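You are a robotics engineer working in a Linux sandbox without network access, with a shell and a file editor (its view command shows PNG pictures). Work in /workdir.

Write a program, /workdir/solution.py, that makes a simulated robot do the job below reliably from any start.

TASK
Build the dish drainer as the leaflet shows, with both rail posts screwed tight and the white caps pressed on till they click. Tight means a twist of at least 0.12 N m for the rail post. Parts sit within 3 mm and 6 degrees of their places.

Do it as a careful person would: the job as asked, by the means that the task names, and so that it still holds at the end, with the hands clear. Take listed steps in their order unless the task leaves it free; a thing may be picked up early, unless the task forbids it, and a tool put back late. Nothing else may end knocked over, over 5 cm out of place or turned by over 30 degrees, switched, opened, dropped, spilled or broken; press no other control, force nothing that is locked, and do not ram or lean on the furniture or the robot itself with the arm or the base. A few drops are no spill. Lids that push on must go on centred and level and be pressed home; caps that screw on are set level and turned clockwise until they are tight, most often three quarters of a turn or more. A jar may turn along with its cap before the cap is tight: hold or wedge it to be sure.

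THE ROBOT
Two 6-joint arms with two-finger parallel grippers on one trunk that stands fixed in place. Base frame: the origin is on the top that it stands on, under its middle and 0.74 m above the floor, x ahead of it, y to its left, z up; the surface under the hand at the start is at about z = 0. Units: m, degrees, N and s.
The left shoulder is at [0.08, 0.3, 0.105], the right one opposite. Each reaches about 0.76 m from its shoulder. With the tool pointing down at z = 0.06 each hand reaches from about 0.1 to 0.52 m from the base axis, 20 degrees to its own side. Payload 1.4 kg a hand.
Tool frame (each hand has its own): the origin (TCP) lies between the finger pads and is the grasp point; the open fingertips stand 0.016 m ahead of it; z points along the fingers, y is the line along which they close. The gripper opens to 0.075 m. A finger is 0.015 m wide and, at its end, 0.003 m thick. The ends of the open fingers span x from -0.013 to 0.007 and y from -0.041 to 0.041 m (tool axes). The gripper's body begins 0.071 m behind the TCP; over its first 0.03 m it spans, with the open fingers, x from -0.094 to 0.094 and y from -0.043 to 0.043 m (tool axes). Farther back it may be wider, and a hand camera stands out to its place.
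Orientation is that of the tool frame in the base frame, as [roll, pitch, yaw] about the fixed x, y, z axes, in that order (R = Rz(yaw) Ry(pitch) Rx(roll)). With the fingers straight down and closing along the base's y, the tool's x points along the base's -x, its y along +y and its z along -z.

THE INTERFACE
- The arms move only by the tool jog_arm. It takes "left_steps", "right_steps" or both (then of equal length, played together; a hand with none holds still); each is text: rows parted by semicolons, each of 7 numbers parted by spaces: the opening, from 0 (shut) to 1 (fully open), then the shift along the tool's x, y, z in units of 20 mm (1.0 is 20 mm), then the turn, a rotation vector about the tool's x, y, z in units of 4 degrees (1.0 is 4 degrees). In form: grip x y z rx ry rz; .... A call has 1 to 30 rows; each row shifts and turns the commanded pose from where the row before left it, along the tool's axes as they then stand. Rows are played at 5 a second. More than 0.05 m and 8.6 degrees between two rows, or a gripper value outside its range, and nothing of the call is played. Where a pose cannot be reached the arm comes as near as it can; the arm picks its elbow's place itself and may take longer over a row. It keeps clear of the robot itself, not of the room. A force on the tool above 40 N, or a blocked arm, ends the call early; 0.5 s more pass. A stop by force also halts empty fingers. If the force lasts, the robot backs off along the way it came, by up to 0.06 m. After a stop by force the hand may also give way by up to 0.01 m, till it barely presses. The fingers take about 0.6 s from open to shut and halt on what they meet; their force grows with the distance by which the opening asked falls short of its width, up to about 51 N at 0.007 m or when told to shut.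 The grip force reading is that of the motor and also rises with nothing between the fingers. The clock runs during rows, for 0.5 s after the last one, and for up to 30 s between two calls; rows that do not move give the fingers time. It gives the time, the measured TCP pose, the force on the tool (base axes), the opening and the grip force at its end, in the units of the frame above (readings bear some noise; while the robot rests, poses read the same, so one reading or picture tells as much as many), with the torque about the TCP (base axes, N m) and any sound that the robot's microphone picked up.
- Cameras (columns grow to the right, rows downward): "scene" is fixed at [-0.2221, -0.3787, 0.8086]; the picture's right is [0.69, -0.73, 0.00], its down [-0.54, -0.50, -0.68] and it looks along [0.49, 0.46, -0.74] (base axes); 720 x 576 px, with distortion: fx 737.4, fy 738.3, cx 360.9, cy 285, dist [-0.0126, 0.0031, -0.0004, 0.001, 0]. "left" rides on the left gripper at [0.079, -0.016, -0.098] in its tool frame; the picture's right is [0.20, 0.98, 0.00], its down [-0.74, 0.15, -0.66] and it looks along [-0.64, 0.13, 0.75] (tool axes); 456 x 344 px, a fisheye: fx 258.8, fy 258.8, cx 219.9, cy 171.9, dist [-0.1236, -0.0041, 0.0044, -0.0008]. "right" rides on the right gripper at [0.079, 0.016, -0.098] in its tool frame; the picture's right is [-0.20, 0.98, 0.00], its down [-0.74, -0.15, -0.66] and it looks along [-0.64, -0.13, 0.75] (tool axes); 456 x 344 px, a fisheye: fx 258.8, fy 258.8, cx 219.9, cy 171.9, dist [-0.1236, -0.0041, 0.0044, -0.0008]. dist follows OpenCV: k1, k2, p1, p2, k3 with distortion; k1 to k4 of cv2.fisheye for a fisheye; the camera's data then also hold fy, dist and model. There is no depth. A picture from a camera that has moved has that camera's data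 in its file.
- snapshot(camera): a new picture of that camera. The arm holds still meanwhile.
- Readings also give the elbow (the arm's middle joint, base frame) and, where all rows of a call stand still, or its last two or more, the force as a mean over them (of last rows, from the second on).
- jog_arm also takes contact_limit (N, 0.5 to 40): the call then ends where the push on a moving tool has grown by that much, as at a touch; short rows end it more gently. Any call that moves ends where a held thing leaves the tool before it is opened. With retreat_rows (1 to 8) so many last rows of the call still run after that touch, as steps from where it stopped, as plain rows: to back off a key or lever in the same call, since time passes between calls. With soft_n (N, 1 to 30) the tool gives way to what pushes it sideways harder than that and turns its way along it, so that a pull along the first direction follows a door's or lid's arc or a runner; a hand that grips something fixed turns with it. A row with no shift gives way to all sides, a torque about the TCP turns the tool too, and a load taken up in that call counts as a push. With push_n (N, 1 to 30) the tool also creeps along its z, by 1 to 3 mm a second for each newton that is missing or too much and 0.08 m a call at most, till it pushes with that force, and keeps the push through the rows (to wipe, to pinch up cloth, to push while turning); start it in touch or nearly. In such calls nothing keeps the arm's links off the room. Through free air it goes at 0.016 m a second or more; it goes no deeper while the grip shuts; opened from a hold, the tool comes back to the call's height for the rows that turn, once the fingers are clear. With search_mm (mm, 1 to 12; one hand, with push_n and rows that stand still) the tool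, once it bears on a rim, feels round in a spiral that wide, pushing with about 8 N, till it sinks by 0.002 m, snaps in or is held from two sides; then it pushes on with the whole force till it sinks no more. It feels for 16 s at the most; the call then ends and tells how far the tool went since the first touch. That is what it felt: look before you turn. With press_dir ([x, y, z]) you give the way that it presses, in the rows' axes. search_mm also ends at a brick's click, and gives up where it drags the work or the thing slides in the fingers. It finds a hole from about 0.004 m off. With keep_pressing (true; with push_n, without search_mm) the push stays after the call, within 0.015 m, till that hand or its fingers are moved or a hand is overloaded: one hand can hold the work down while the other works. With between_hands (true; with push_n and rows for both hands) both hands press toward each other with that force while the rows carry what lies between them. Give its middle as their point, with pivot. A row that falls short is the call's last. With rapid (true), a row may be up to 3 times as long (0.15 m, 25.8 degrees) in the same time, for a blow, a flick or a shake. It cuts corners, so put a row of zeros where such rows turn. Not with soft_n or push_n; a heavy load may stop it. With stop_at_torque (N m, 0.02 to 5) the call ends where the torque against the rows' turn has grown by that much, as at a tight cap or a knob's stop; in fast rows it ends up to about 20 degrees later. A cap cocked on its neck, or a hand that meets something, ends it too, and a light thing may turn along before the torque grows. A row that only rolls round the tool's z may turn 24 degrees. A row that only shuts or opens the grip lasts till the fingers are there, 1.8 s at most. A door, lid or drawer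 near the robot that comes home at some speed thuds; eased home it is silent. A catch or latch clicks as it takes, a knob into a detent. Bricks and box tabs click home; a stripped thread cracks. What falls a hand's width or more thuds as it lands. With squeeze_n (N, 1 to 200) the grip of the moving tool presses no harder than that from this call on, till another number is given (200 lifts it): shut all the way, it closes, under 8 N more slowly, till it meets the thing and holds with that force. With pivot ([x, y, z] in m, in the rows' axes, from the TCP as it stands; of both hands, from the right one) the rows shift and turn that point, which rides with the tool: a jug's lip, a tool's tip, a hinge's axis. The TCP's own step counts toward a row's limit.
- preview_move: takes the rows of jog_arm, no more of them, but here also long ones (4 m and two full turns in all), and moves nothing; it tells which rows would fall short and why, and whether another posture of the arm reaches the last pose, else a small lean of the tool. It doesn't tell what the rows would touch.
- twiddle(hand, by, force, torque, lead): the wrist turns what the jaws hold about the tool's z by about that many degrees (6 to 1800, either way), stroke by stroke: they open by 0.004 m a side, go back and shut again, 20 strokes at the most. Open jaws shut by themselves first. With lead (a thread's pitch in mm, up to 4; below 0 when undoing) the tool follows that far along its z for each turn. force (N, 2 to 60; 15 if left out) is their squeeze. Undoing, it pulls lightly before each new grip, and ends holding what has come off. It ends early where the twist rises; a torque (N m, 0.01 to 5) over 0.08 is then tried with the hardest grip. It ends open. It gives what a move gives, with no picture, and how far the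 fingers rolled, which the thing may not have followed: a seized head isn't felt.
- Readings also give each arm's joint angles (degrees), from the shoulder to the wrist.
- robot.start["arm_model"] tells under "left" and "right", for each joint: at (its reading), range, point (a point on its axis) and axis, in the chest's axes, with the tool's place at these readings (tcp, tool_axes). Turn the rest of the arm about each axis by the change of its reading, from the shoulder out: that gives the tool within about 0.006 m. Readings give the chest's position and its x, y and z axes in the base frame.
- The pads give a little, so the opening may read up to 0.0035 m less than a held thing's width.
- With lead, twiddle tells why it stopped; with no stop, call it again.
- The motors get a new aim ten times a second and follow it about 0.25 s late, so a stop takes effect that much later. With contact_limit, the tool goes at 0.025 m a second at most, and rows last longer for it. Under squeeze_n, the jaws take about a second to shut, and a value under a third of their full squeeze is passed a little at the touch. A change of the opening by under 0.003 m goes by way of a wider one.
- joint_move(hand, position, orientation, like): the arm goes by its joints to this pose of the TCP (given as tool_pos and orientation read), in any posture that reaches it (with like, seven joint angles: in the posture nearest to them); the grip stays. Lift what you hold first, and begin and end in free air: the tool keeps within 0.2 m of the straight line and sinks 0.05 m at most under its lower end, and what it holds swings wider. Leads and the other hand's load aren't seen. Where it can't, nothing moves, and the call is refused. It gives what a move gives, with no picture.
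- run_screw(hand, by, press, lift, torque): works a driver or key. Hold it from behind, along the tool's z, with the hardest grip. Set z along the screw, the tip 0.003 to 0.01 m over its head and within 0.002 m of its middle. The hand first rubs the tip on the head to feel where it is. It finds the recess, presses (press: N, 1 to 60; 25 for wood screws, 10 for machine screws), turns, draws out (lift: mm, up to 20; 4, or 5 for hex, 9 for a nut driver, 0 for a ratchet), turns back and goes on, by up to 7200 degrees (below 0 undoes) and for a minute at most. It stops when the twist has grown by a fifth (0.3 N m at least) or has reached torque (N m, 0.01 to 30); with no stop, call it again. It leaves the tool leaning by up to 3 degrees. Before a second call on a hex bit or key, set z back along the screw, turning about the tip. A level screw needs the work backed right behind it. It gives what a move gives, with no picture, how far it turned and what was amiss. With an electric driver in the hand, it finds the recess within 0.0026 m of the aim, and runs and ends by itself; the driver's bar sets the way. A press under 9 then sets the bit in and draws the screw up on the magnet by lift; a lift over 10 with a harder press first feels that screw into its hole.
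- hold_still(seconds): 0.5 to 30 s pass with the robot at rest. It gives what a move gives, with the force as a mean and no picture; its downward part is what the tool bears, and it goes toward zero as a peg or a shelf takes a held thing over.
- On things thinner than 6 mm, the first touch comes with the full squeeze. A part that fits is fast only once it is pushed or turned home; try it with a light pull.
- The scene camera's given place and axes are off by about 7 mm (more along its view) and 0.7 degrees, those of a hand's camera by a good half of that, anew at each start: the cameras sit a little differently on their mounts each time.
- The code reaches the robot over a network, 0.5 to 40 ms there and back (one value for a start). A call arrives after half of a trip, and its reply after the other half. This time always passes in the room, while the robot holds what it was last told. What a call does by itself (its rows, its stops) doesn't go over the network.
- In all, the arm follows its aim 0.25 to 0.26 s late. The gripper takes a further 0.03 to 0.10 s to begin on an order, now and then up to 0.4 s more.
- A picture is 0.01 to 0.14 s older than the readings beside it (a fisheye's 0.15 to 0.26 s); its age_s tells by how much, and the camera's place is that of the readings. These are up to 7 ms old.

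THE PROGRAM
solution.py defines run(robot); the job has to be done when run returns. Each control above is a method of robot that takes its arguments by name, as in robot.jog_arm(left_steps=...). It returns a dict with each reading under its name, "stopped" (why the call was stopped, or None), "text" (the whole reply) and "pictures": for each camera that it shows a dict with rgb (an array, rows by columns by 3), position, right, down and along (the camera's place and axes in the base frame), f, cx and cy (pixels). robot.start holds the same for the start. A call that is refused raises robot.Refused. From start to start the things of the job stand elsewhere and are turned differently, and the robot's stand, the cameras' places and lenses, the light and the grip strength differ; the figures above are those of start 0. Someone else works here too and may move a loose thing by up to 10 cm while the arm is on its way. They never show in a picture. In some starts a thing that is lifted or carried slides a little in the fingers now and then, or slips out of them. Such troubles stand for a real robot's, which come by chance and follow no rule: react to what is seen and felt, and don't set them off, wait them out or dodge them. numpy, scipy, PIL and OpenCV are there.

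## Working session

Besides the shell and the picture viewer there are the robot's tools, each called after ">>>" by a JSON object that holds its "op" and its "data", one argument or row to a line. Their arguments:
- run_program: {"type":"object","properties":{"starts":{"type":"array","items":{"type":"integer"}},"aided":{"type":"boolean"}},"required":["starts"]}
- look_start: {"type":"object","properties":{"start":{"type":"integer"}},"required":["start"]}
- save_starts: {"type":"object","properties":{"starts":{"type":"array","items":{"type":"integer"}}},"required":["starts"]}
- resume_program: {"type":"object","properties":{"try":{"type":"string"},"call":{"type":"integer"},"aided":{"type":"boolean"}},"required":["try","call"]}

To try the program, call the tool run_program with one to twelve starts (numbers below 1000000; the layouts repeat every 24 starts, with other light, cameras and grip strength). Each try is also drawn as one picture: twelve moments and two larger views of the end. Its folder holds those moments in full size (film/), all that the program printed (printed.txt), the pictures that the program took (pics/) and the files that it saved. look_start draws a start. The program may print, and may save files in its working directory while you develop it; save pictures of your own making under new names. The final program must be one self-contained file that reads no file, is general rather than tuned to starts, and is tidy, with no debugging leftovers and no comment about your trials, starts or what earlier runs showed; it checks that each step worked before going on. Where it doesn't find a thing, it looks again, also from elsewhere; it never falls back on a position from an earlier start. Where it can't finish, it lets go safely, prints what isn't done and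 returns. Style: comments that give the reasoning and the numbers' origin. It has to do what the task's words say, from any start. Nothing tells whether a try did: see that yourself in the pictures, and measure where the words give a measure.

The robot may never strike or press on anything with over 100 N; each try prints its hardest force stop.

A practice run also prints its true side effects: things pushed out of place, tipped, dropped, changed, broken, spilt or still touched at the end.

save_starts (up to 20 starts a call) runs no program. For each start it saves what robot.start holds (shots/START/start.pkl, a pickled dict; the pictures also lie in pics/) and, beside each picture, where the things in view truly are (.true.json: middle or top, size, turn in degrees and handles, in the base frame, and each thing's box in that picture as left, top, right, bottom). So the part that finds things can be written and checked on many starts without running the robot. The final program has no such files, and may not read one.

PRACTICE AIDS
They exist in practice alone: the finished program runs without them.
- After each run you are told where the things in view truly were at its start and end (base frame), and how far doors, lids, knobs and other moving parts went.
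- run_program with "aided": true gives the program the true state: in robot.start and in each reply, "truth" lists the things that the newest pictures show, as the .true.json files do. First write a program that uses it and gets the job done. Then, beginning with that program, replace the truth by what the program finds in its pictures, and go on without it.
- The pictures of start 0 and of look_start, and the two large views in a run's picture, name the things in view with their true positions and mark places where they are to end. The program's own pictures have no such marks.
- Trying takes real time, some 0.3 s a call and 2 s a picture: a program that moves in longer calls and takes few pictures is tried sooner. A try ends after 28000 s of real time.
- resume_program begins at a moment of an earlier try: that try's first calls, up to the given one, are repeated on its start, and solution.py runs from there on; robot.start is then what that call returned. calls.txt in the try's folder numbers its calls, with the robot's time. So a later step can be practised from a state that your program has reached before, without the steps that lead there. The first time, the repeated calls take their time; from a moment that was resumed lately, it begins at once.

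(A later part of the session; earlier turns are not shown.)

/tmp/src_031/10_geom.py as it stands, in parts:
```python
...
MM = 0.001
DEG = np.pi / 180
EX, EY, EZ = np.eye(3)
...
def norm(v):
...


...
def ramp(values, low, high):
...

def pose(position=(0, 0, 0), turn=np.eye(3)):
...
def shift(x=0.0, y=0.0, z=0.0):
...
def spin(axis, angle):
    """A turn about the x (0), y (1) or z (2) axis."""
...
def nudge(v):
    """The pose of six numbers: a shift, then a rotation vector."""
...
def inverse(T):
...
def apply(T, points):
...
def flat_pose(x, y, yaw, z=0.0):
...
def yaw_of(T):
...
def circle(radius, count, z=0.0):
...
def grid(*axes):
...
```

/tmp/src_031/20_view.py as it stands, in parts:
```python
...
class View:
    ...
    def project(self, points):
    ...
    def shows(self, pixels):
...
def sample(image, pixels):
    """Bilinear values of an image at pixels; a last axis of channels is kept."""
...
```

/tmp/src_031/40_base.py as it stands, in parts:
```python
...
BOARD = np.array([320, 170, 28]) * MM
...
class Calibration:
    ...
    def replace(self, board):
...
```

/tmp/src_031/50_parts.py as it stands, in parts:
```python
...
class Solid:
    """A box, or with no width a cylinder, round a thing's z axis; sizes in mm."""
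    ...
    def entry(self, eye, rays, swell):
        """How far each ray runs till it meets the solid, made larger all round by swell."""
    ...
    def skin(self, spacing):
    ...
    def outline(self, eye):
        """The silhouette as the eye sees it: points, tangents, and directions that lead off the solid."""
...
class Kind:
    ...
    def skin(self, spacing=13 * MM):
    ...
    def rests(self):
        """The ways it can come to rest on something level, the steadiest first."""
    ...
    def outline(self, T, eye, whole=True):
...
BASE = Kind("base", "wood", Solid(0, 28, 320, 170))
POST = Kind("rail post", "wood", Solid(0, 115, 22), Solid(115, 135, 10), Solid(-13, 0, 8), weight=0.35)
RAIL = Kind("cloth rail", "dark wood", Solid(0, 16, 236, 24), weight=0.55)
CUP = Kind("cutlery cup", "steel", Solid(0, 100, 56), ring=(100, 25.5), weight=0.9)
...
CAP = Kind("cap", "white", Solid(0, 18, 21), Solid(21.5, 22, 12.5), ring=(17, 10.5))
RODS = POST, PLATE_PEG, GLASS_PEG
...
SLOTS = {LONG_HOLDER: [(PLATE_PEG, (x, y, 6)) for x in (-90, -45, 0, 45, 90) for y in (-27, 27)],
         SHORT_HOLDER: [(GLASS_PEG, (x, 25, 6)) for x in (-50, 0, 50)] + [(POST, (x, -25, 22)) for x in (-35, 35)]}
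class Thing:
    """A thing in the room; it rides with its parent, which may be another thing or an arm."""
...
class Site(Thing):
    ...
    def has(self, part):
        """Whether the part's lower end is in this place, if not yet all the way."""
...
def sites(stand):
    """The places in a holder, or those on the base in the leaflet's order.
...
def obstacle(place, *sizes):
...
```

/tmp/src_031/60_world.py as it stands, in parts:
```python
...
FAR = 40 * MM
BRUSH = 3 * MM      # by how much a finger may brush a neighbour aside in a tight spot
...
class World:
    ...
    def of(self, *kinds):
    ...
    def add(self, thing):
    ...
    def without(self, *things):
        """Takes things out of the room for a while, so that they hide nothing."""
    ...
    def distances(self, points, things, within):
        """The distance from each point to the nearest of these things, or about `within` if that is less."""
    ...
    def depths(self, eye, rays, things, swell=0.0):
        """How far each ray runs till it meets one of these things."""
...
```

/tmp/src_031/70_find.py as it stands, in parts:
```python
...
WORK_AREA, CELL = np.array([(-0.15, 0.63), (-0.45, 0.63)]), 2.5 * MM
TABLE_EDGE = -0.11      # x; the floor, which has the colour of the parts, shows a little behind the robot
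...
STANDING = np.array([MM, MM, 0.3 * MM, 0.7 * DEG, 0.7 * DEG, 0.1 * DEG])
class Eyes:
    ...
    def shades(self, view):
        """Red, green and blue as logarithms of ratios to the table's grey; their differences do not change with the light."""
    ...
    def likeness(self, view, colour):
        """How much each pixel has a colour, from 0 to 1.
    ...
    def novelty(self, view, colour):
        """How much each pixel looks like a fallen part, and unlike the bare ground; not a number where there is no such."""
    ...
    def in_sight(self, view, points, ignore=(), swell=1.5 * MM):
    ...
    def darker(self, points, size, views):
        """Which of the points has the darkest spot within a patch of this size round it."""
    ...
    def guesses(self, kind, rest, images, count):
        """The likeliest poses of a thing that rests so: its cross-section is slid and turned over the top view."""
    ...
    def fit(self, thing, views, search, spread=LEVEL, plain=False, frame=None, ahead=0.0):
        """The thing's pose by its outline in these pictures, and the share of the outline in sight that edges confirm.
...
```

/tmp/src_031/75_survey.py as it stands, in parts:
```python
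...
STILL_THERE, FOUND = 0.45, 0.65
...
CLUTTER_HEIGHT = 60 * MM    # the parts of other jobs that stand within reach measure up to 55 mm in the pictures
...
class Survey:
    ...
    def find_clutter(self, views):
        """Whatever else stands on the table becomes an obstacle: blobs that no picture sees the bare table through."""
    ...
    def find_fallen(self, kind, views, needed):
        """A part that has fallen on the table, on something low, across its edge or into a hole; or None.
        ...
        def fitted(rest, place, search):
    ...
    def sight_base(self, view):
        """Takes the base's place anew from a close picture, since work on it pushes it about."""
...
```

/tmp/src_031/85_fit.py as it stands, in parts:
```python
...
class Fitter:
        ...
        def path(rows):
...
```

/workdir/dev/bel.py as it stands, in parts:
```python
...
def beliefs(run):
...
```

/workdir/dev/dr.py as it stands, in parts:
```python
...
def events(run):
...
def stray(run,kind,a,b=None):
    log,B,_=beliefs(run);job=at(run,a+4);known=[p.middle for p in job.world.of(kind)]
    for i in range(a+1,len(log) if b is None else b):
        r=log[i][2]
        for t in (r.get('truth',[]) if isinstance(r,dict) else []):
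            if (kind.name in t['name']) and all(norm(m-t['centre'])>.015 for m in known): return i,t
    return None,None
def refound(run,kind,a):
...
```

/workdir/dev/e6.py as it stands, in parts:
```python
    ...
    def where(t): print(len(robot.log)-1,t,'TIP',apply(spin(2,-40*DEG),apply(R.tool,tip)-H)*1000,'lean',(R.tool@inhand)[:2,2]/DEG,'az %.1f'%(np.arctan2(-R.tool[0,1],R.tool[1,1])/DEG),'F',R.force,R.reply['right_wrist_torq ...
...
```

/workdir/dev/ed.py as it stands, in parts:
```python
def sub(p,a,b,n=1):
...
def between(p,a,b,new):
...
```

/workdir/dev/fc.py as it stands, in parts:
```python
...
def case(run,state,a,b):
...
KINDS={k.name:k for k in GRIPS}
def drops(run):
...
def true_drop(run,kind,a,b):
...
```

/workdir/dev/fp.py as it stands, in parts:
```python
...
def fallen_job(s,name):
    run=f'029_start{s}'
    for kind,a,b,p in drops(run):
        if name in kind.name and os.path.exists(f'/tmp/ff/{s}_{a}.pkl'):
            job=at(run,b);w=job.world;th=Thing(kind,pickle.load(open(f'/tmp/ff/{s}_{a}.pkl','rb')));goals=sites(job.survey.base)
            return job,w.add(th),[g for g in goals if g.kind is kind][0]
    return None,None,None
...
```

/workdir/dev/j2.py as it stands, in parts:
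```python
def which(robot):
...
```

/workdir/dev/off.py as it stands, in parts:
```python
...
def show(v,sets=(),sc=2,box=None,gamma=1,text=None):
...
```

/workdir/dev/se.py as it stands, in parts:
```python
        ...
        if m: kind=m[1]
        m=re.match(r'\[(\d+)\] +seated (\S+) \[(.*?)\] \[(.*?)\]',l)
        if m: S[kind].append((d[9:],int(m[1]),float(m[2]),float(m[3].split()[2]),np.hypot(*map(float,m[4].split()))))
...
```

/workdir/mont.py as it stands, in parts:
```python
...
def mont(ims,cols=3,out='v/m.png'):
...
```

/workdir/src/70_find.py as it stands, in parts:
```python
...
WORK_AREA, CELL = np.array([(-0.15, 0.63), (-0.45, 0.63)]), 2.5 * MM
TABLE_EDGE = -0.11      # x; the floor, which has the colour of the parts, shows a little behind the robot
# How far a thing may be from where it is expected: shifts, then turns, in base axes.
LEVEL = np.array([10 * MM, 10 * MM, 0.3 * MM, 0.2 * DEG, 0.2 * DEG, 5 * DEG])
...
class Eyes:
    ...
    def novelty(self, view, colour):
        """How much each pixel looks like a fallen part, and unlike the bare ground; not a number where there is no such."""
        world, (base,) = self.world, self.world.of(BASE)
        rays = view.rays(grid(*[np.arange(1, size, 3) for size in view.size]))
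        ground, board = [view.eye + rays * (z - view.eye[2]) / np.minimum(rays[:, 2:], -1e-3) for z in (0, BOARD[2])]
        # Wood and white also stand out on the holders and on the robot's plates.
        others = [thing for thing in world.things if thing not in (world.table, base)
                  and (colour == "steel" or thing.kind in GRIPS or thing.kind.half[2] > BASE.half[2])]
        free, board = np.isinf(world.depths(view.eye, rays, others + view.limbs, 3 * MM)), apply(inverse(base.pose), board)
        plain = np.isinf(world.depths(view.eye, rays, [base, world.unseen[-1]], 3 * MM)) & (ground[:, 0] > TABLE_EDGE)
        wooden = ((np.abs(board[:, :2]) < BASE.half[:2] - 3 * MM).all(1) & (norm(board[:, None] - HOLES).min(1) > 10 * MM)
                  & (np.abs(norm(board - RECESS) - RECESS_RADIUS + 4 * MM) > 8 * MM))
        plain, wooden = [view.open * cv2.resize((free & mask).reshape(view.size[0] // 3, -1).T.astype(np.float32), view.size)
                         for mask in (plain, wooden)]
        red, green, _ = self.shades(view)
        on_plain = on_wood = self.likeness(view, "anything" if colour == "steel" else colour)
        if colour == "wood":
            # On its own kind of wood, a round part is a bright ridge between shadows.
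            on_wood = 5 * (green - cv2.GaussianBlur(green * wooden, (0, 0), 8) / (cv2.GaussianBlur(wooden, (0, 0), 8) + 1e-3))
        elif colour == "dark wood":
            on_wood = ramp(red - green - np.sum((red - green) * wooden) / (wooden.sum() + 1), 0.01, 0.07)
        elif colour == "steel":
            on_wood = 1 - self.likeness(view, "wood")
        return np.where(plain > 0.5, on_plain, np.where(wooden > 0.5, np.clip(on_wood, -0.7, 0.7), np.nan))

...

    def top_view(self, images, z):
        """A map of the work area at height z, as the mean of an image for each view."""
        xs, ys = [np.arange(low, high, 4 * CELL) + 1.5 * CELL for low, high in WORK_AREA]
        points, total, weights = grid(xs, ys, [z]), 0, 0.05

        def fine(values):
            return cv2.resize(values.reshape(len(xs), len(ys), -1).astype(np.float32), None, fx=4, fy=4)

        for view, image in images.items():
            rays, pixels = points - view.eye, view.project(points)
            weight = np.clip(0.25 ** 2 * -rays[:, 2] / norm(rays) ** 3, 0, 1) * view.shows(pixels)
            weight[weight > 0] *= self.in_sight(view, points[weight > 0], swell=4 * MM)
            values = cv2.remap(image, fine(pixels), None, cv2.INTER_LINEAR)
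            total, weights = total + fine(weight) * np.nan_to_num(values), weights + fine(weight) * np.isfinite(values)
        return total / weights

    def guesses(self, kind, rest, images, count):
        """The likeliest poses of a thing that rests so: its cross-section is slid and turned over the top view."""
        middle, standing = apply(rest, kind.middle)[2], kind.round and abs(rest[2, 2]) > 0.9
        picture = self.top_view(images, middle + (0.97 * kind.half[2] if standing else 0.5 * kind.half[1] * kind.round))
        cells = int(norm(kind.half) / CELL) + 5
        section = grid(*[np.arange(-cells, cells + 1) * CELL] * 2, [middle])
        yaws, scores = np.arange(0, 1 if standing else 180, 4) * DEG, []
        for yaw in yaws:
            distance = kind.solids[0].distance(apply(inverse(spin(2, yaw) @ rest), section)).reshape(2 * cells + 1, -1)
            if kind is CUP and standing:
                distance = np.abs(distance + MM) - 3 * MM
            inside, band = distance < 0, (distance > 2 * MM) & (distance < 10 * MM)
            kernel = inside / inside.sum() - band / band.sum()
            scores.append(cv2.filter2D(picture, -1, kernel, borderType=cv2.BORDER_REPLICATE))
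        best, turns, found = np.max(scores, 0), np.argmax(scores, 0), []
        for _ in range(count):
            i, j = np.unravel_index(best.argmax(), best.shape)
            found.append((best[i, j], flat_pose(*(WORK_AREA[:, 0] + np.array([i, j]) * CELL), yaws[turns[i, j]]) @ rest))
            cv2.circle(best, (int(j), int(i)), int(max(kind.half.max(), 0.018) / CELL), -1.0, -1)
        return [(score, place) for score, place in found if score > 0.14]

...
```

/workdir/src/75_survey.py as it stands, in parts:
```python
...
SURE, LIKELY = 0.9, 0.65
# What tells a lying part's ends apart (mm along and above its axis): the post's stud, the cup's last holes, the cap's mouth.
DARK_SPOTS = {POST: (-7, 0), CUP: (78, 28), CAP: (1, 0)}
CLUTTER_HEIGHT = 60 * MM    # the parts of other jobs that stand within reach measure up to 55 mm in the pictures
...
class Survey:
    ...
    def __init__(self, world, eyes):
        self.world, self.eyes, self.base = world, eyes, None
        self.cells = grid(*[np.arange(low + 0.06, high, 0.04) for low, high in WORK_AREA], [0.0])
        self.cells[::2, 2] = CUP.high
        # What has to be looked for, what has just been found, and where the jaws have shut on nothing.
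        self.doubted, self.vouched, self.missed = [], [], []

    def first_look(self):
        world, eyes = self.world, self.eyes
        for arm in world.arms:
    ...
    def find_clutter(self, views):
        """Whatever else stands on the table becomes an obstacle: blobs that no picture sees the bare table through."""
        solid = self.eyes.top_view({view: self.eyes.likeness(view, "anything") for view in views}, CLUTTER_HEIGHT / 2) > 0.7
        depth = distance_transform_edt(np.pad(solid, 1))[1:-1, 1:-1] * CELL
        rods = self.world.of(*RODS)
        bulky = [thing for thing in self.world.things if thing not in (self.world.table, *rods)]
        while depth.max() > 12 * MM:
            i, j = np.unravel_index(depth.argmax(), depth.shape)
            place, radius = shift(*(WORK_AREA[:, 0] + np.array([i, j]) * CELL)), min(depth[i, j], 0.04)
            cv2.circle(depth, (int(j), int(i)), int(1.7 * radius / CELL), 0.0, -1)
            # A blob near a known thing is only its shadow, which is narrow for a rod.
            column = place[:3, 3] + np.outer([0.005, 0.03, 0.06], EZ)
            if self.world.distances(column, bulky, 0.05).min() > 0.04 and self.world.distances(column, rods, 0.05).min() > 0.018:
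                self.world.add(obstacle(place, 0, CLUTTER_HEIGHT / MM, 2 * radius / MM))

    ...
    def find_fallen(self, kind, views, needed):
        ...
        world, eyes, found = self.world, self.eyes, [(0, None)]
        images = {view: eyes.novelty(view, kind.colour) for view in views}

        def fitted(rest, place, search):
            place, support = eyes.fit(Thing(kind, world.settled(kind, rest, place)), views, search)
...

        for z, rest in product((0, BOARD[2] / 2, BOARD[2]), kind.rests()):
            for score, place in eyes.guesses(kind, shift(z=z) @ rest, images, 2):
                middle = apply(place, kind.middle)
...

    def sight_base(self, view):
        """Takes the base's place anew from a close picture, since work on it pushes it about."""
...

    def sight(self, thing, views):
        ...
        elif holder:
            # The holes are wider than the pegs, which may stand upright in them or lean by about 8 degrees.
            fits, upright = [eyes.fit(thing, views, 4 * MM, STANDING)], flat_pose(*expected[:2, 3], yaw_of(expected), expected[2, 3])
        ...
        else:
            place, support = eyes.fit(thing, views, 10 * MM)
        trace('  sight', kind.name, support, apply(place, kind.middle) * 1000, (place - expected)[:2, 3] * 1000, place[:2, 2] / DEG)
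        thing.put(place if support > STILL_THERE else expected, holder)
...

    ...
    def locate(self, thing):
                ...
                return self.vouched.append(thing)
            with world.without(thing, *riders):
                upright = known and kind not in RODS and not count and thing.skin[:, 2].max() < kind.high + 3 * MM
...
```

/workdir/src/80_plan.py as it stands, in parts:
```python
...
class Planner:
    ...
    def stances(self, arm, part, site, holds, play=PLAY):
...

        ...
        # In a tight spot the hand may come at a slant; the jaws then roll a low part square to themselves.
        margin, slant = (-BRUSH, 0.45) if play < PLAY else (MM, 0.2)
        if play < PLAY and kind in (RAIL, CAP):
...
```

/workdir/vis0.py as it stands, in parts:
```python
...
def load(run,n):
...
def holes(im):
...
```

```bash
cd /workdir && cat > /tmp/a.py <<'E'
exec(open('/workdir/dev/dr.py').read())
ims=[];trace=lambda *a:None
for s,a,kind in ((10,181,POST),(4,205,POST),(9,202,POST)):
    job,V=case(f'031_start{s}',a+4,a+1,a+17);th=job.survey.find_fallen(kind,V,.1);p=th.middle
    print(p,[round(job.eyes.fit(th,[v],.002)[1],2) for v in V],[round(job.eyes.fit(th,[v],.01)[1],2) for v in V], job.world.distances(th.skin,job.world.things[1:],FAR).min())
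    for v in V[:4]:
        px=v.project(p[None])[0];ims.append(show(v,[v.project(kind.outline(th.pose,v.eye)[0])],sc=1.6,box=np.r_[px-110,px+110],text=f'{s} {v.call}',gamma=.9))
mont(ims,4)
E
python3 /tmp/a.py; sed -n 60,151p src/20_view*
```

```text
[ 0.31 -0.02  0.01] [np.float64(0.56), np.float64(0.64), np.float64(0.55), np.float64(0.73), np.float64(0.67)] [np.float64(0.56), np.float64(0.64), np.float64(0.54), np.float64(0.73), np.float64(0.67)] 0.0027491785620947047
[ 0.4  -0.18  0.01] [np.float64(0.58), np.float64(0.5), np.float64(0.56), np.float64(0.56)] [np.float64(0.56), np.float64(0.5), np.float64(0.56), np.float64(0.56)] 0.019100888783181585
[ 0.34 -0.3   0.01] [np.float64(0.69), nan, nan, np.float64(0.54)] [np.float64(0.66), nan, nan, np.float64(0.56)] -0.010863945163375703
            angles = np.linspace(0, 1.5, 1500)
            radii = (self.lens(np.stack([np.sin(angles), 0 * angles, np.cos(angles)], -1)) - self.centre) / self.focal
            t = np.interp(norm(m), radii[:, 0], angles)[..., None]
            d = np.concatenate([unit(m) * np.sin(t), np.cos(t)], -1)
        else:
            d = np.concatenate([m, np.ones_like(m[..., :1])], -1)
            for _ in range(6):
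                d[..., :2] += m - (self.lens(d) - self.centre) / self.focal
        return unit(d) @ self.pose[:3, :3].T

    def on_level(self, pixels, z):
        """Where the rays of these pixels come down to the height z."""
        d = self.rays(pixels)
        return self.eye + d * ((z - self.eye[2]) / np.minimum(d[..., 2], -1e-3))[..., None]


def sample(image, pixels):
    """Bilinear values of an image at pixels; a last axis of channels is kept."""
    at = [pixels[..., 1], pixels[..., 0]]
    if image.ndim == 2:
        return map_coordinates(image, at, order=1, mode="nearest")
    return np.stack([map_coordinates(image[..., c], at, order=1, mode="nearest") for c in range(image.shape[2])], -1)


def edge_normals(view, points, tangents, outward):
    """Pixels of outline points, and the picture's unit normals that point off the thing."""
    pixels = view.project(points)
    along = unit(view.project(points + 1e-4 * tangents) - pixels)
    normals = np.stack([along[..., 1], -along[..., 0]], -1)
    side = ((view.project(points + 1e-4 * outward) - pixels) * normals).sum(-1)
    return pixels, normals * np.where(side < 0, -1, 1)[..., None]


def find_edges(view, pixels, normals, reach, likeness):
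    """The offset along each normal of the best colour edge near by, and a weight from 0 to 1 for it.

    likeness is an image that is high on the thing; only edges at which it falls outward count.
    """
    steps = np.arange(-reach - 1.5, reach + 1.51, 0.5)
    line = pixels[:, None] + steps[:, None] * normals[:, None]
    colour = sample(view.smooth, line)
    slope = norm(colour[:, 2:] - colour[:, :-2])
    before, peak, after = slope[:, :-2], slope[:, 1:-1], slope[:, 2:]
    steps, line = steps[2:-2], line[:, 2:-2]
    merit = np.where((peak >= before) & (peak > after) & (peak > 3), peak / (peak + 15), 0)
    if likeness is not None:
        fall = sample(likeness, line - 2 * normals[:, None]) - sample(likeness, line + 2 * normals[:, None])
        merit = merit * np.clip(fall / 0.15, 0, 1)
    rows, best = np.arange(len(pixels)), (merit * np.exp(-(steps / reach) ** 2)).argmax(1)
    before, peak, after = before[rows, best], peak[rows, best], after[rows, best]
    offset = steps[best] + np.clip(0.25 * (after - before) / np.maximum(2 * peak - before - after, 1e-6), -0.5, 0.5)
    return offset, merit[rows, best]


def fit_edges(view, outline, spread, likeness, reaches=(5, 3, 2, 1.5), start=None, usable=None):
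    """Fits the numbers x of outline(x) -> (points, tangents, outward) to the picture's edges.

    spread is how far each number may be from zero. Gives x, what the edges alone tell about x
    (an information matrix), and for each usable outline point whether an edge confirms it.
    """
    x = np.zeros(len(spread)) if start is None else np.array(start, float)
    prior = np.diag(np.asarray(spread, float) ** -2)
    for reach in reaches:
        points, tangents, outward = outline(x)
        pixels, normals = edge_normals(view, points, tangents, outward)
        seen = view.shows(pixels) if usable is None else view.shows(pixels) & usable(points)
        offset, merit = find_edges(view, pixels, normals, reach, likeness)
        edges, merit = pixels + offset[:, None] * normals, merit * seen
        miss, J = jacobian(lambda y: ((view.project(outline(y)[0]) - edges) * normals).sum(1), x)
        step = np.zeros(len(x))
        for width in (reach, 0.5 * reach, 0.25 * reach, 0.25 * reach):
            weight = merit / (1 + ((miss + J @ step) / width) ** 2) ** 2 / EDGE_NOISE ** 2
            information = J.T @ (weight[:, None] * J)
            step = -np.linalg.solve(information + prior, J.T @ (weight * miss) + prior @ x)
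        x = x + step
    return x, information, ((np.abs(miss + J @ step) < 1.0) & (merit > 0.15))[seen]


def contrast(view, outline, shifts, likeness):
    """For each shift of an outline, how clearly the thing is inside it and something else outside."""
    points, tangents, outward = outline
    normals = edge_normals(view, points, tangents, outward)[1]
    pixels = view.project(points + shifts[:, None])
    if likeness is None:
        # Any edge that runs the outline's way counts.
        inside, outside, ahead, behind = [sample(view.smooth, pixels + 1.2 * way * step)
                                          for step in (normals, normals[:, ::-1] * [1, -1]) for way in (-1, 1)]
        edge = np.maximum(norm(inside - outside) - norm(ahead - behind), 0)
        fall = edge / (edge + 15) - 0.3
    else:
        fall = sample(likeness, pixels - 2 * normals) - sample(likeness, pixels + 2 * normals)
    return np.where(view.shows(pixels), np.clip(fall, -0.3, 0.6), -0.1 * (likeness is None)).sum(1)
```

View /workdir/v/m.png

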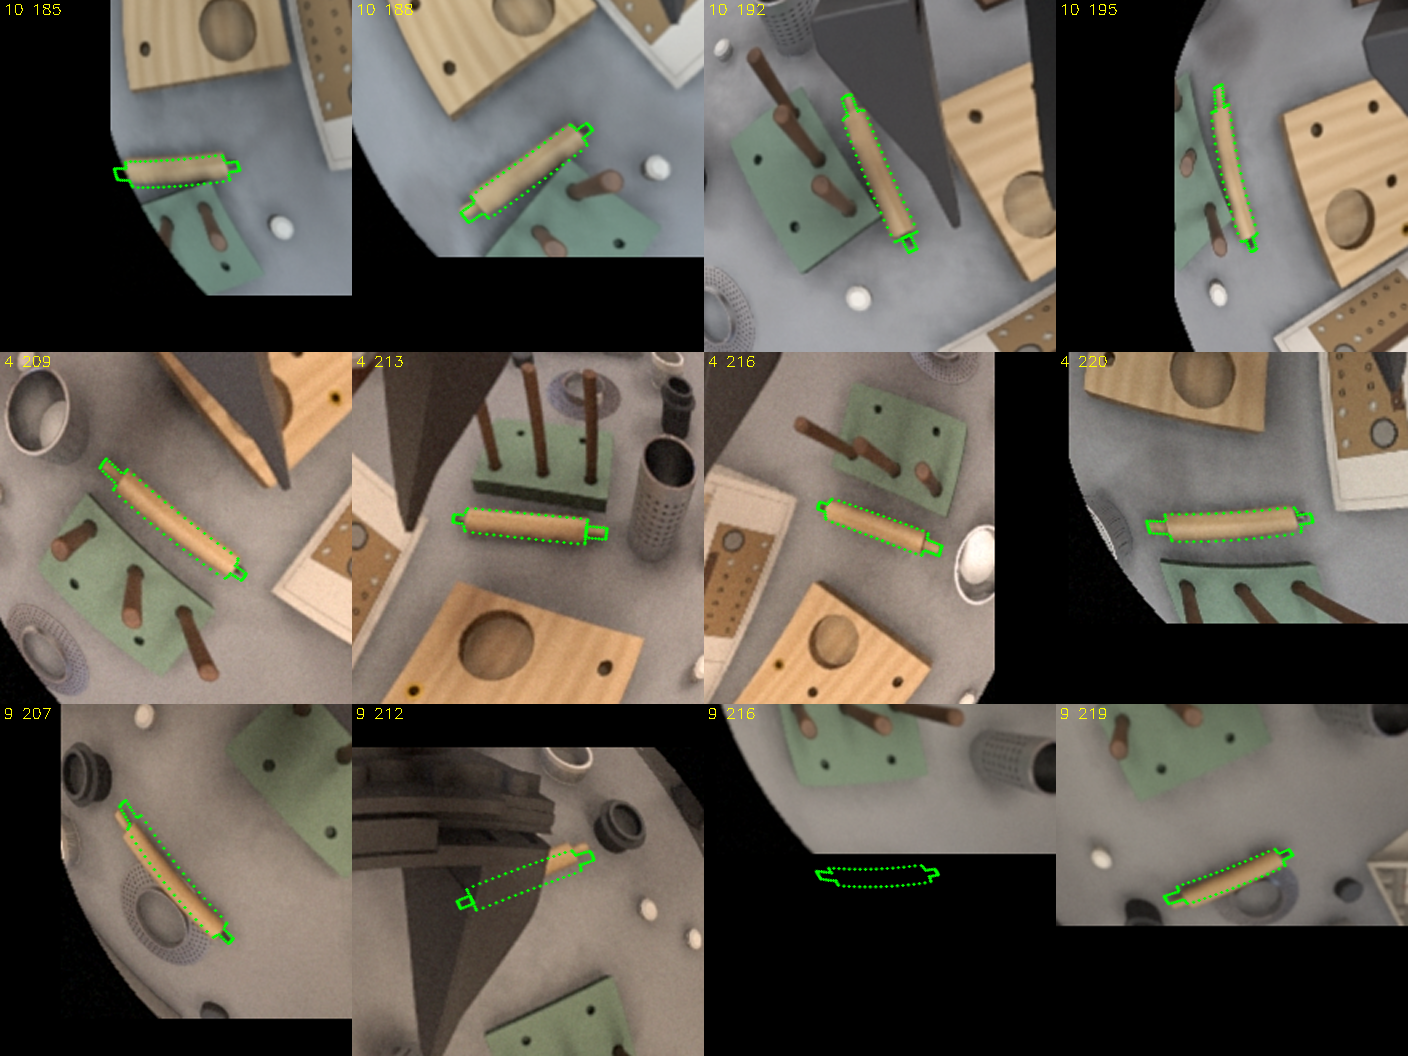

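```bash
cd /workdir && cat > /tmp/a.py <<'E'
exec(open('/workdir/dev/dr.py').read())
ims=[];trace=lambda *a:None
for s,a in ((4,917),(14,852),(17,1158),(1,752),(10,1453),(23,867)):
    run=f'031_start{s}';j,th=refound(run,CAP,a);p=th.middle
    t=min([t for n,k,r in beliefs(run)[0][a+3:j] if isinstance(r,dict) for t in r.get('truth',[]) if 'cap' in t['name']],key=lambda t:norm(p-t['centre']));print(s,p*1000,t['centre'],t['tilt'])
    job,V=case(run,a+4,a+1,j+8)
    for v in sorted([v for v in V if v.shows(v.project(p[None]))[0]],key=lambda v:norm(v.eye-p))[:4]:
        px=v.project(p[None])[0];ims.append(show(v,[],sc=3.5,box=np.r_[px-25,px+25],text=f'{s} {v.call} t{t["tilt"]}',gamma=1))
mont(ims,8)
E
python3 /tmp/a.py
```

```text
Traceback (most recent call last):
  File "/tmp/a.py", line 5, in <module>
    t=min([t for n,k,r in beliefs(run)[0][a+3:j] if isinstance(r,dict) for t in r.get('truth',[]) if 'cap' in t['name']],key=lambda t:norm(p-t['centre']));print(s,p*1000,t['centre'],t['tilt'])
ValueError: min() iterable argument is empty
```

View /workdir/v/m.png

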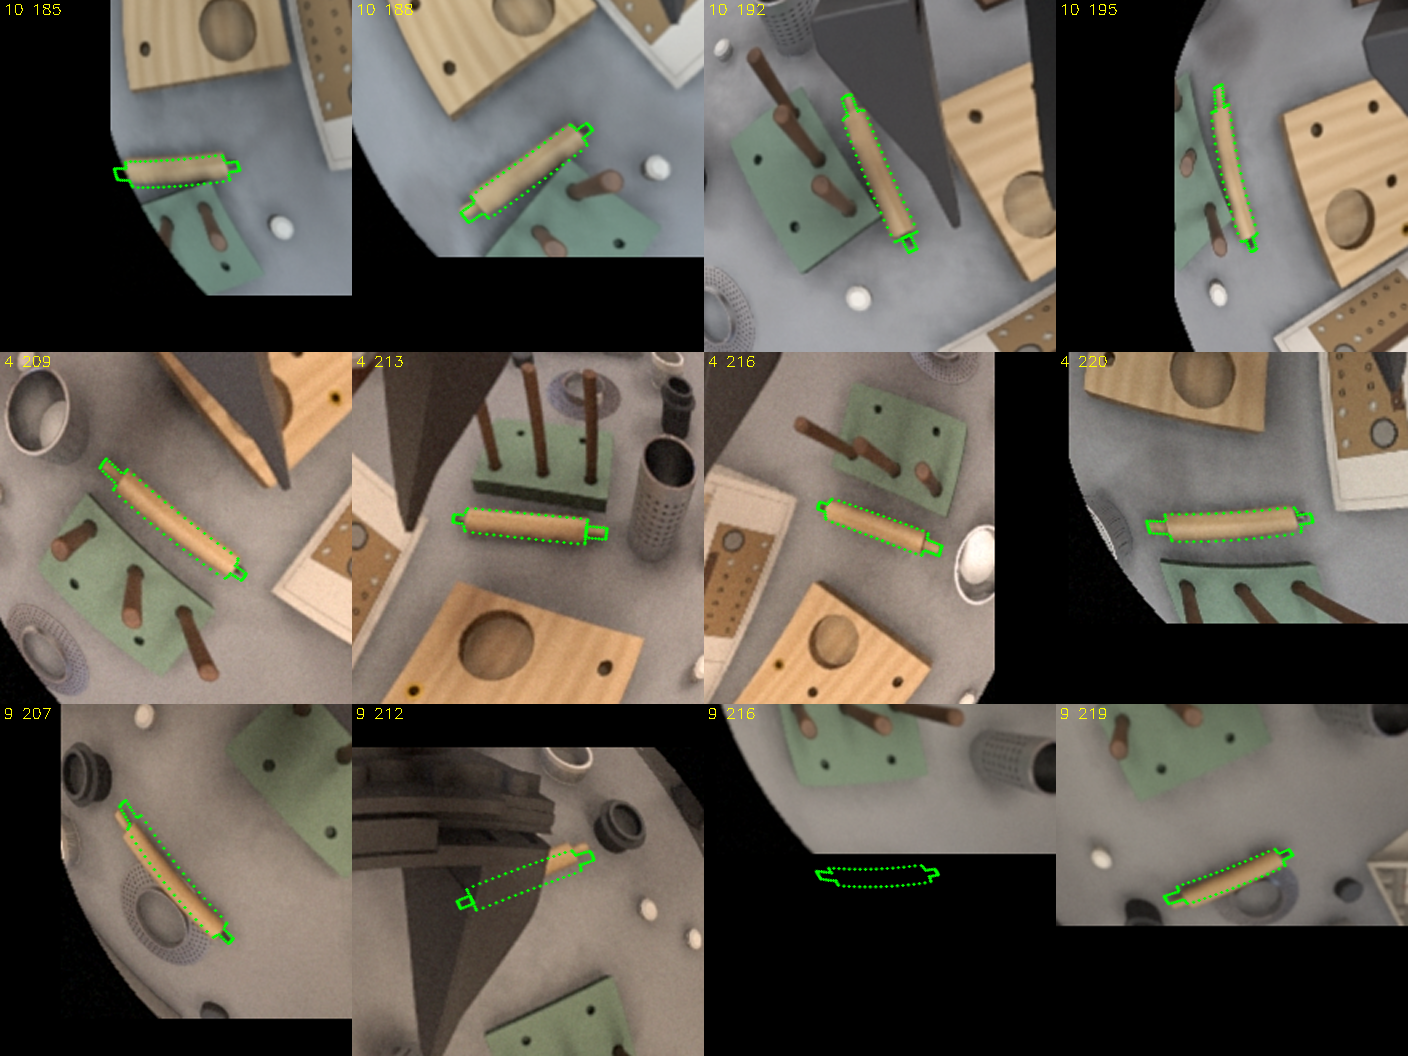

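```bash
cd /workdir && sed -i '/^    t=min/d; s/ t{t\["tilt"\]}//' /tmp/a.py && python3 /tmp/a.py
```

```text
(no output)
```

View /workdir/v/m.png

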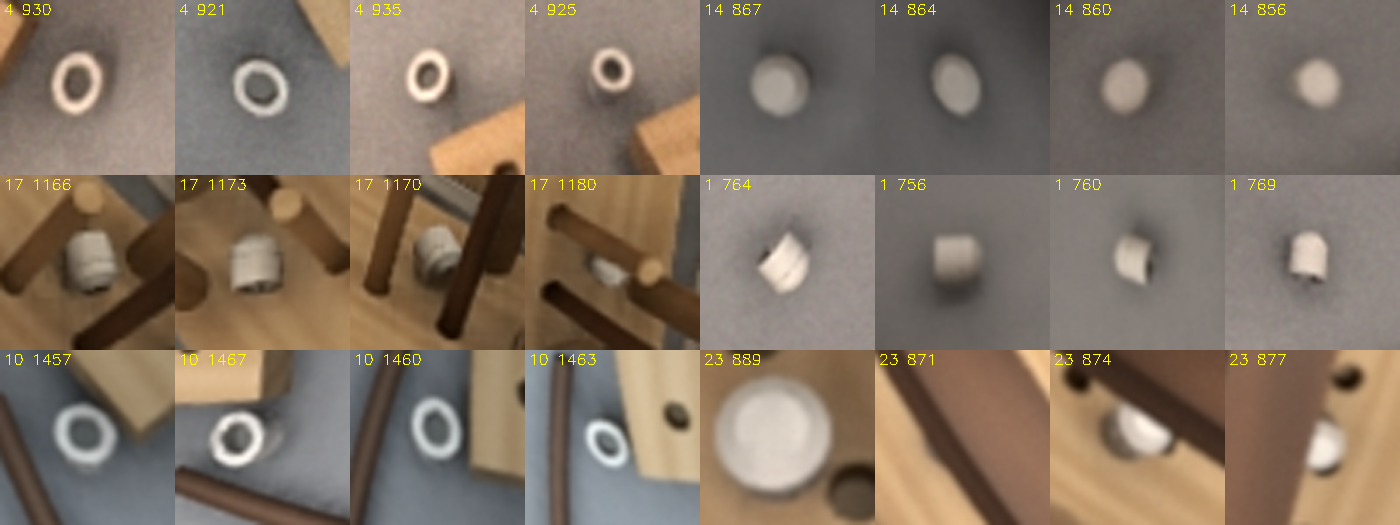

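```bash
cd /workdir && cat > /tmp/e.py <<'E'
exec(open('/workdir/dev/ed.py').read())
sub('70_find','''TABLE_EDGE = -0.11      # x; the floor, which has the colour of the parts, shows a little behind the robot
''','')
sub('70_find','''plain = np.isinf(world.depths(view.eye, rays, [base, world.unseen[-1]], 3 * MM)) & (ground[:, 0] > TABLE_EDGE)''','''plain = np.isinf(world.depths(view.eye, rays, [base, world.unseen[-1]], 3 * MM))''')
sub('70_find','''        ground, board = [view.eye + rays * (z - view.eye[2]) / np.minimum(rays[:, 2:], -1e-3) for z in (0, BOARD[2])]
''','''        board = apply(inverse(base.pose), view.eye + rays * (BOARD[2] - view.eye[2]) / np.minimum(rays[:, 2:], -1e-3))
''')
sub('70_find','''        free, board = np.isinf(world.depths(view.eye, rays, others + view.limbs, 3 * MM)), apply(inverse(base.pose), board)
''','''        free = np.isinf(world.depths(view.eye, rays, others + view.limbs, 3 * MM))
''')
between('70_find','''    def guesses(self''','''        best, turns, found =''','''    def guesses(self, kind, rest, images, count, background=0.0):
        """The likeliest poses of a thing that rests so: its cross-section is slid and turned over the top view."""
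        middle, standing = apply(rest, kind.middle)[2], kind.round and abs(rest[2, 2]) > 0.9
        picture = self.top_view(images, middle + (0.97 * kind.half[2] if standing else 0.5 * kind.half[1] * kind.round))
        picture, cells = picture * (1 - background), int(norm(kind.half) / CELL) + 5
        section = grid(*[np.arange(-cells, cells + 1) * CELL] * 2, [middle]).reshape(2 * cells + 1, -1, 3)
        yaws, scores = np.arange(0, 1 if standing else 180, 4) * DEG, []
        for yaw in yaws:
            local = apply(spin(2, -yaw), section)
            distance, across = kind.solids[0].distance(apply(inverse(rest), local)), local[..., 0 if kind.round else 1]
            if kind is CUP and standing:
                distance = np.abs(distance + MM) - 3 * MM
            inside, band = distance < 0, (distance > 2 * MM) & (distance < 10 * MM)
            # Unlike the edge of a shadow or of the table, a rod stands out toward both its sides and toward its ends.
            sectors = np.sign(across) * (np.abs(across) > kind.half[1]) * (kind in (RAIL, *RODS))
            kernels = [inside / inside.sum() - part / part.sum() for part in (band & (sectors == k) for k in np.unique(sectors))]
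            scores.append(np.min([cv2.filter2D(picture, -1, kernel, borderType=cv2.BORDER_REPLICATE) for kernel in kernels], 0))
''')
sub('70_find','''    def top_view(self''','''    def cap_posture(self, ground, views):
        """How a cap lies on this spot, by its shading: it is the brighter the more it faces up, and its mouth is dark."""
        upright, side, overturned = CAP.rests()
        places = pose(ground) @ np.r_[[upright, overturned], spin(2, np.arange(0, 360, 10) * DEG) @ side]
        body, total = Solid(0, 19, 21), np.zeros(len(places))
        for view in views:
            if self.in_sight(view, ground + circle(8 * MM, 4, 15 * MM)).all():
                scale, pixel = view.focal[0] / norm(ground - view.eye), view.project(ground + CAP.middle)
                near, wide = [pixel + scale * MM * grid(*[np.arange(-n, n + 1)] * 2).reshape(2 * n + 1, -1, 2) for n in (16, 22)]
                seen = sample(self.shades(view)[2], wide)
                for k, T in enumerate(places):
                    eye, rays = apply(inverse(T), view.eye), view.rays(near) @ T[:3, :3]
                    depth = body.entry(eye, rays, 0)
                    hit = eye + np.minimum(depth, 1)[..., None] * rays
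                    radius = norm(hit[..., :2])
                    up = np.where(radius > 10.4 * MM, hit[..., :2] @ T[2, :2] / radius, np.sign(hit[..., 2] - MM) * T[2, 2])
                    shade = np.where((radius < 6.5 * MM) & (hit[..., 2] < MM), -0.4, up) * np.isfinite(depth)
                    total[k] += scale * cv2.matchTemplate(seen, shade.astype(np.float32), cv2.TM_CCOEFF_NORMED).max()
        trace('  posture', total[:2] / total.max(), total[2:].max() / total.max(), total[2 + (total[2:].argmax() + 18) % 36] / total.max())
        return places[total.argmax()]

    def top_view(self''')
sub('75_survey','''the post's stud, the cup's last holes, the cap's mouth.
DARK_SPOTS = {POST: (-7, 0), CUP: (78, 28), CAP: (1, 0)}''','''the post's stud, the cup's last holes.
DARK_SPOTS = {POST: (-7, 0), CUP: (78, 28)}''')
sub('75_survey','''        self.doubted, self.vouched, self.missed = [], [], []
''','''        self.doubted, self.vouched, self.missed = [], [], []
        # What does not belong to the job: as obstacles, and as a map for each colour of what may be taken for a part.
        self.clutter, self.background = [], {}
''')
sub('75_survey','''        solid = self.eyes.top_view({view: self.eyes.likeness(view, "anything") for view in views}, CLUTTER_HEIGHT / 2) > 0.7
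''','''        for kind in (POST, RAIL, CUP, CAP):
            shown = self.eyes.top_view({view: self.eyes.novelty(view, kind.colour) for view in views}, kind.half[1])
            self.background[kind.colour] = cv2.dilate(ramp(shown, 0.15, 0.5), np.ones((5, 5)))
        solid = self.eyes.top_view({view: self.eyes.likeness(view, "anything") for view in views}, CLUTTER_HEIGHT / 2) > 0.7
''')
sub('75_survey','''                self.world.add(obstacle(place, 0, CLUTTER_HEIGHT / MM, 2 * radius / MM))''','''                self.clutter.append(self.world.add(obstacle(place, 0, CLUTTER_HEIGHT / MM, 2 * radius / MM)))''')
between('75_survey','''        for z, rest in product((0, BOARD''','''    def sight_base(''','''        for z, rest in product((0, BOARD[2] / 2, BOARD[2]), kind.rests()[:2]):
            for score, place in eyes.guesses(kind, shift(z=z) @ rest, images, 2, self.background.get(kind.colour, 0.0)):
                middle = apply(place, kind.middle)
                # The map hardly tells which way a stubby part lies, nor which end of a post is which.
                stubby = kind in (CUP, CAP) and abs(rest[2, 2]) < 0.5
                yaws = np.array(range(0, 180, 15) if stubby else [0, 180] if kind is POST else [0]) * DEG
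                place = max((fitted(rest, pose(middle) @ turn @ pose(-middle) @ place, max(kind.width / 3, 12 * MM))
                             for turn in spin(2, yaws)), key=lambda each: each[0])[1]
                for search in (5 * MM, 2 * MM):
                    support, place = fitted(rest, place, search)
                if abs((apply(place, kind.middle) - middle)[2]) < 10 * MM:
                    trace('  fallen', '%.2f %.2f' % (score, support), z, int(rest[2, 2] * 1.5), apply(place, kind.middle) * 1000, place[:3, 2 if kind.round else 0])
                    misses = sum(norm(spot - middle) < 25 * MM for spot in self.missed)
                    found.append((support + score / 2 - 0.12 * misses, place))
        merit, place = max(found, key=lambda each: each[0])
        if kind is CAP and merit:
            place = eyes.cap_posture(np.r_[apply(place, kind.middle)[:2], apply(place, kind.skin())[:, 2].min()], views)
        elif kind in DARK_SPOTS and merit and abs(place[2, 2]) < 0.7:
            ends = [place, place @ pose(2 * kind.middle) @ spin(1, np.pi)]
            along, above = np.outer(DARK_SPOTS[kind], MM * EZ)
            place = ends[eyes.darker(apply(np.array(ends), along) + above, kind.width / 6, views)]
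        found = [(needed, None), (merit, merit and Thing(kind, place))]
        for site in [site for stand in world.of(BASE, *SLOTS) for site in sites(stand) if site.kind is kind]:
            if not any(site.has(part) for part in world.of(kind)) and (kind is CUP or eyes.fit(site, views, 2 * MM)[1] > 0.3):
                place, support = self.standing(site, views) if kind.round else eyes.fit(site, views, 2 * MM)
                found.append((support + 0.25 if support > FOUND else 0, Thing(kind, place, site.parent)))
                trace('  in hole', kind.name, support, site.middle * 1000, place[:3, 2])
        return max(found, key=lambda each: each[0])[1]

    def standing(self, part, views):
        """The pose of a part in a hole, and the share of its outline that shows there.

        The holes are so wide that a peg may lean by about 8 degrees, and that the cup may jam at up to 30.
        """
        kind, (x, y, z) = part.kind, part.pose[:3, 3]
        fits, upright = [self.eyes.fit(part, views, 4 * MM, STANDING)], flat_pose(x, y, yaw_of(part.pose), z)
        rings = [circle(k * (7 if kind is CUP else 4) * DEG, max(6 * k, 1)) for k in range(5 if kind is CUP else 3)]
        for lean in np.concatenate(rings) if fits[0][1] < 0.85 else []:
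            rise = kind.half[0] * (np.sin(norm(lean)) - norm(part.pose[:2, 2]))
            fits.append(self.eyes.fit(Thing(kind, upright @ nudge(np.r_[0, 0, rise, lean])), views, 2 * MM, STANDING, ignore=part))
        return max(fits, key=lambda fit: np.nan_to_num(fit[1]) + 0.12 * (fit is fits[0]))

''')
between('75_survey','''            # The holes are wider than the pegs''','''        else:
            place, support = eyes.fit(thing, views, 10 * MM)''','''            place, support = self.standing(thing, views)
''')
sub('75_survey','''        for lean in np.concatenate(rings) if fits[0][1] < 0.85 else []:
            rise = kind.half[0] * (np.sin(norm(lean)) - norm(part.pose[:2, 2]))
            fits.append(self.eyes.fit(Thing(kind, upright @ nudge(np.r_[0, 0, rise, lean])), views, 2 * MM, STANDING, ignore=part))
''','''        with self.world.without(part):
            for lean in np.concatenate(rings) if fits[0][1] < 0.85 else []:
                rise = kind.half[0] * (np.sin(norm(lean)) - norm(part.pose[:2, 2]))
                fits.append(self.eyes.fit(Thing(kind, upright @ nudge(np.r_[0, 0, rise, lean])), views, 2 * MM, STANDING))
''')
sub('75_survey','with world.without(thing, *riders):','with world.without(thing, *riders, *self.clutter):')
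sub('80_plan','(-BRUSH, 0.45) if play','(-BRUSH, 0.55) if play')
E
python3 /tmp/e.py; cat dev/ed.py; grep -n "def apply" -A6 src/10_geom.py; grep -n "def project" -A8 src/20_view.py
cat > dev/ff.py <<'E'
# python3 dev/ff.py KINDS|all RUN... : fallen finder on the drop sets (029, 031); crops -> /tmp/ff/
exec(open('/workdir/dev/dr.py').read())
trace=print;os.makedirs('/tmp/ff',exist_ok=True)
def prepared(run):
    B=beliefs(run)[1];i=min(j for j in B if len(B[j]['unseen'])==1);job,V=case(run,i,0,i);w=job.world
    w.things=[t for t in w.things if not isclutter(t)];job.survey.find_clutter(V)
def isclutter(t): return not t.kind.colour and abs(t.kind.high-.0525)<.009
for run in sys.argv[2:]:
    known=[];prepared(run);s=run[1:3]+'_'+run[9:]
    for kind,a,b in ([d[:3] for d in drops(run)] if run[:3]=='029' else [(k,a,a+17) for k,a in events(run)]):
        nm=kind.name.replace(' ','')
        if sys.argv[1]!='all' and nm not in sys.argv[1].split(','):
            if run[:3]=='029' and os.path.exists(f'/tmp/ff/{s}_{a}.pkl'): known.append(Thing(kind,pickle.load(open(f'/tmp/ff/{s}_{a}.pkl','rb'))))
            continue
        t=true_drop(run,kind,a,b) if run[:3]=='029' else stray(run,kind,a,a+80)[1];job,V=case(run,b if run[:3]=='029' else a+4,a,b);job.world.things+=known;t0=time.time()
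        job.world.things=[x for x in job.world.things if not isclutter(x)];o=io.StringIO()
        with contextlib.redirect_stdout(o): th=job.survey.find_fallen(kind,V,.3)
        L=[l for l in o.getvalue().splitlines() if 'fallen' in l];M=lambda l:(float(l.split()[1])/2+float(l.split()[2]),l.split()[1],l.split()[2])
        m=max(list(map(M,L))+[(0,0,0)]);off=job.survey.base.middle-[x for x in beliefs(run)[0][0][2]['truth'] if 'base' in x['name']][0]['centre']
        d=norm(th.middle-off-t['centre'])*1000 if t and th else np.nan
        sec=max([M(l) for l in L if norm(np.array(re.findall(r'\[(.*?)\]',l)[0].split(),float)-th.middle*1000)>max(25,kind.half.max()*1500)]+[(0,0,0)]) if th else (0,0,0)
        print(nm[:6],s,'%.2f(%s %s)'%m,'2nd %.2f(%s %s)'%sec,'d %.0f'%d,t and t['tilt'],th and int(np.arccos(th.pose[2,2])/DEG),'HOLE'*bool(th and th.parent),*[l.strip()[:38] for l in o.getvalue().splitlines() if 'posture' in l or (kind is CUP and 'in hole' in l)],flush=True)
        if th:
            if run[:3]=='029': known.append(th);pickle.dump(th.pose,open(f'/tmp/ff/{s}_{a}.pkl','wb'))
            vs=sorted([v for v in V if v.shows(v.project(th.skin)).mean()>.8],key=lambda v:norm(v.eye-th.middle)) or V;h=max(norm(kind.half)*1300,22)
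            for k,v in enumerate(vs[:2]):
                px=v.project(th.middle[None])[0];cv2.imwrite(f'/tmp/ff/{nm}_{s}_{k}.png',cv2.resize(show(v,[v.project(kind.outline(th.pose,v.eye)[0][::2]),v.project(apply(th.pose,kind.high*EZ[None]))],sc=100/h,box=np.r_[px-h,px+h],text=f'{s} {m[0]:.2f}',gamma=.8),(200,200)))
E
cat > dev/ff.sh <<'E'
#!/bin/sh
cd /workdir; ls runs | grep -E '^(029|031)_' | OMP_NUM_THREADS=1 xargs -P2 -n1 python3 dev/ff.py $1 2>&1 | sort | sed 's/in hole cutlery cup/h/' | cut -c1-120
E
chmod +x dev/ff.sh; rm -f /tmp/ff/*; time python3 dev/ff.py all 031_start10
```

```text
def sub(p,a,b,n=1):
    p='/workdir/src/'+p.replace('.py','')+'.py' if not p.startswith('/') else p
    s=open(p).read();assert s.count(a)>=1,('missing',p,a);assert n is None or s.count(a)==n,('count',s.count(a),a);open(p,'w').write(s.replace(a,b))
def between(p,a,b,new):
    p='/workdir/src/'+p.replace('.py','')+'.py' if not p.startswith('/') else p
    s=open(p).read();assert s.count(a)==1,(s.count(a),a);i=s.index(a);j=s.index(b,i+1) if b else len(s);open(p,'w').write(s[:i]+new+s[j:])
70:def apply(T, points):
71-    points = np.asarray(points, float)
72-    if points.ndim == 1:
73-        return T[..., :3, :3] @ points + T[..., :3, 3]
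74-    return points @ np.swapaxes(T[..., :3, :3], -1, -2) + T[..., None, :3, 3]
75-
76-
49:    def project(self, points):
50-        return self.lens((np.asarray(points) - self.eye) @ self.pose[:3, :3])
51-
52-    def shows(self, pixels):
53-        at = np.clip(np.round(pixels), 0, self.size - 1).astype(int)
54-        return self.open[at[..., 1], at[..., 0]] > 0
55-
56-    def rays(self, pixels):
57-        """Unit directions, in base axes, of pixels."""
railpo 31_10 0.99(0.61 0.69) 2nd 0.00(0 0) d nan None 89 
clothr 31_10 1.12(0.45 0.90) 2nd 0.00(0 0) d 5 180 0 
cutler 31_10 0.70(0.35 0.52) 2nd 0.65(0.23 0.53) d 4 24 21 HOLE in hole cutlery cup 0.6620370370370371
platep 31_10 0.37(0.28 0.23) 2nd 0.33(0.27 0.19) d 322 90 112 
glassp 31_10 1.26(0.62 0.95) 2nd 0.70(0.27 0.57) d 3 90 89 Traceback (most recent call last):
  File "/workdir/dev/ff.py", line 15, in <module>
    t=true_drop(run,kind,a,b) if run[:3]=='029' else stray(run,kind,a,a+80)[1];job,V=case(run,b if run[:3]=='029' else a+4,a,b);job.world.things+=known;t0=time.time()
                                                     ~~~~~^^^^^^^^^^^^^^^^^
  File "<string>", line 14, in stray
IndexError: list index out of range

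real	0m42.954s
user	0m43.259s
sys	0m0.479s
```

```bash
cd /workdir && sed -i 's/len(log) if b is None else b)/min(len(log),b or 10**6))/' dev/dr.py && time dev/ff.sh all > /tmp/ff.txt; awk '{k=$1; m=$3+0; n[k]++; if (m>=0.9) s[k]++} END {for (k in n) print k,n[k],s[k]}' /tmp/ff.txt; awk '($3+0<0.9 || $6+0>0.72 || $9+0>9 || $1=="cap")' /tmp/ff.txt | cut -c1-100
```

```text
Still running in the background as job /tmp/bash_jobs.1000/3578b92d3bef (pid 13952).
```

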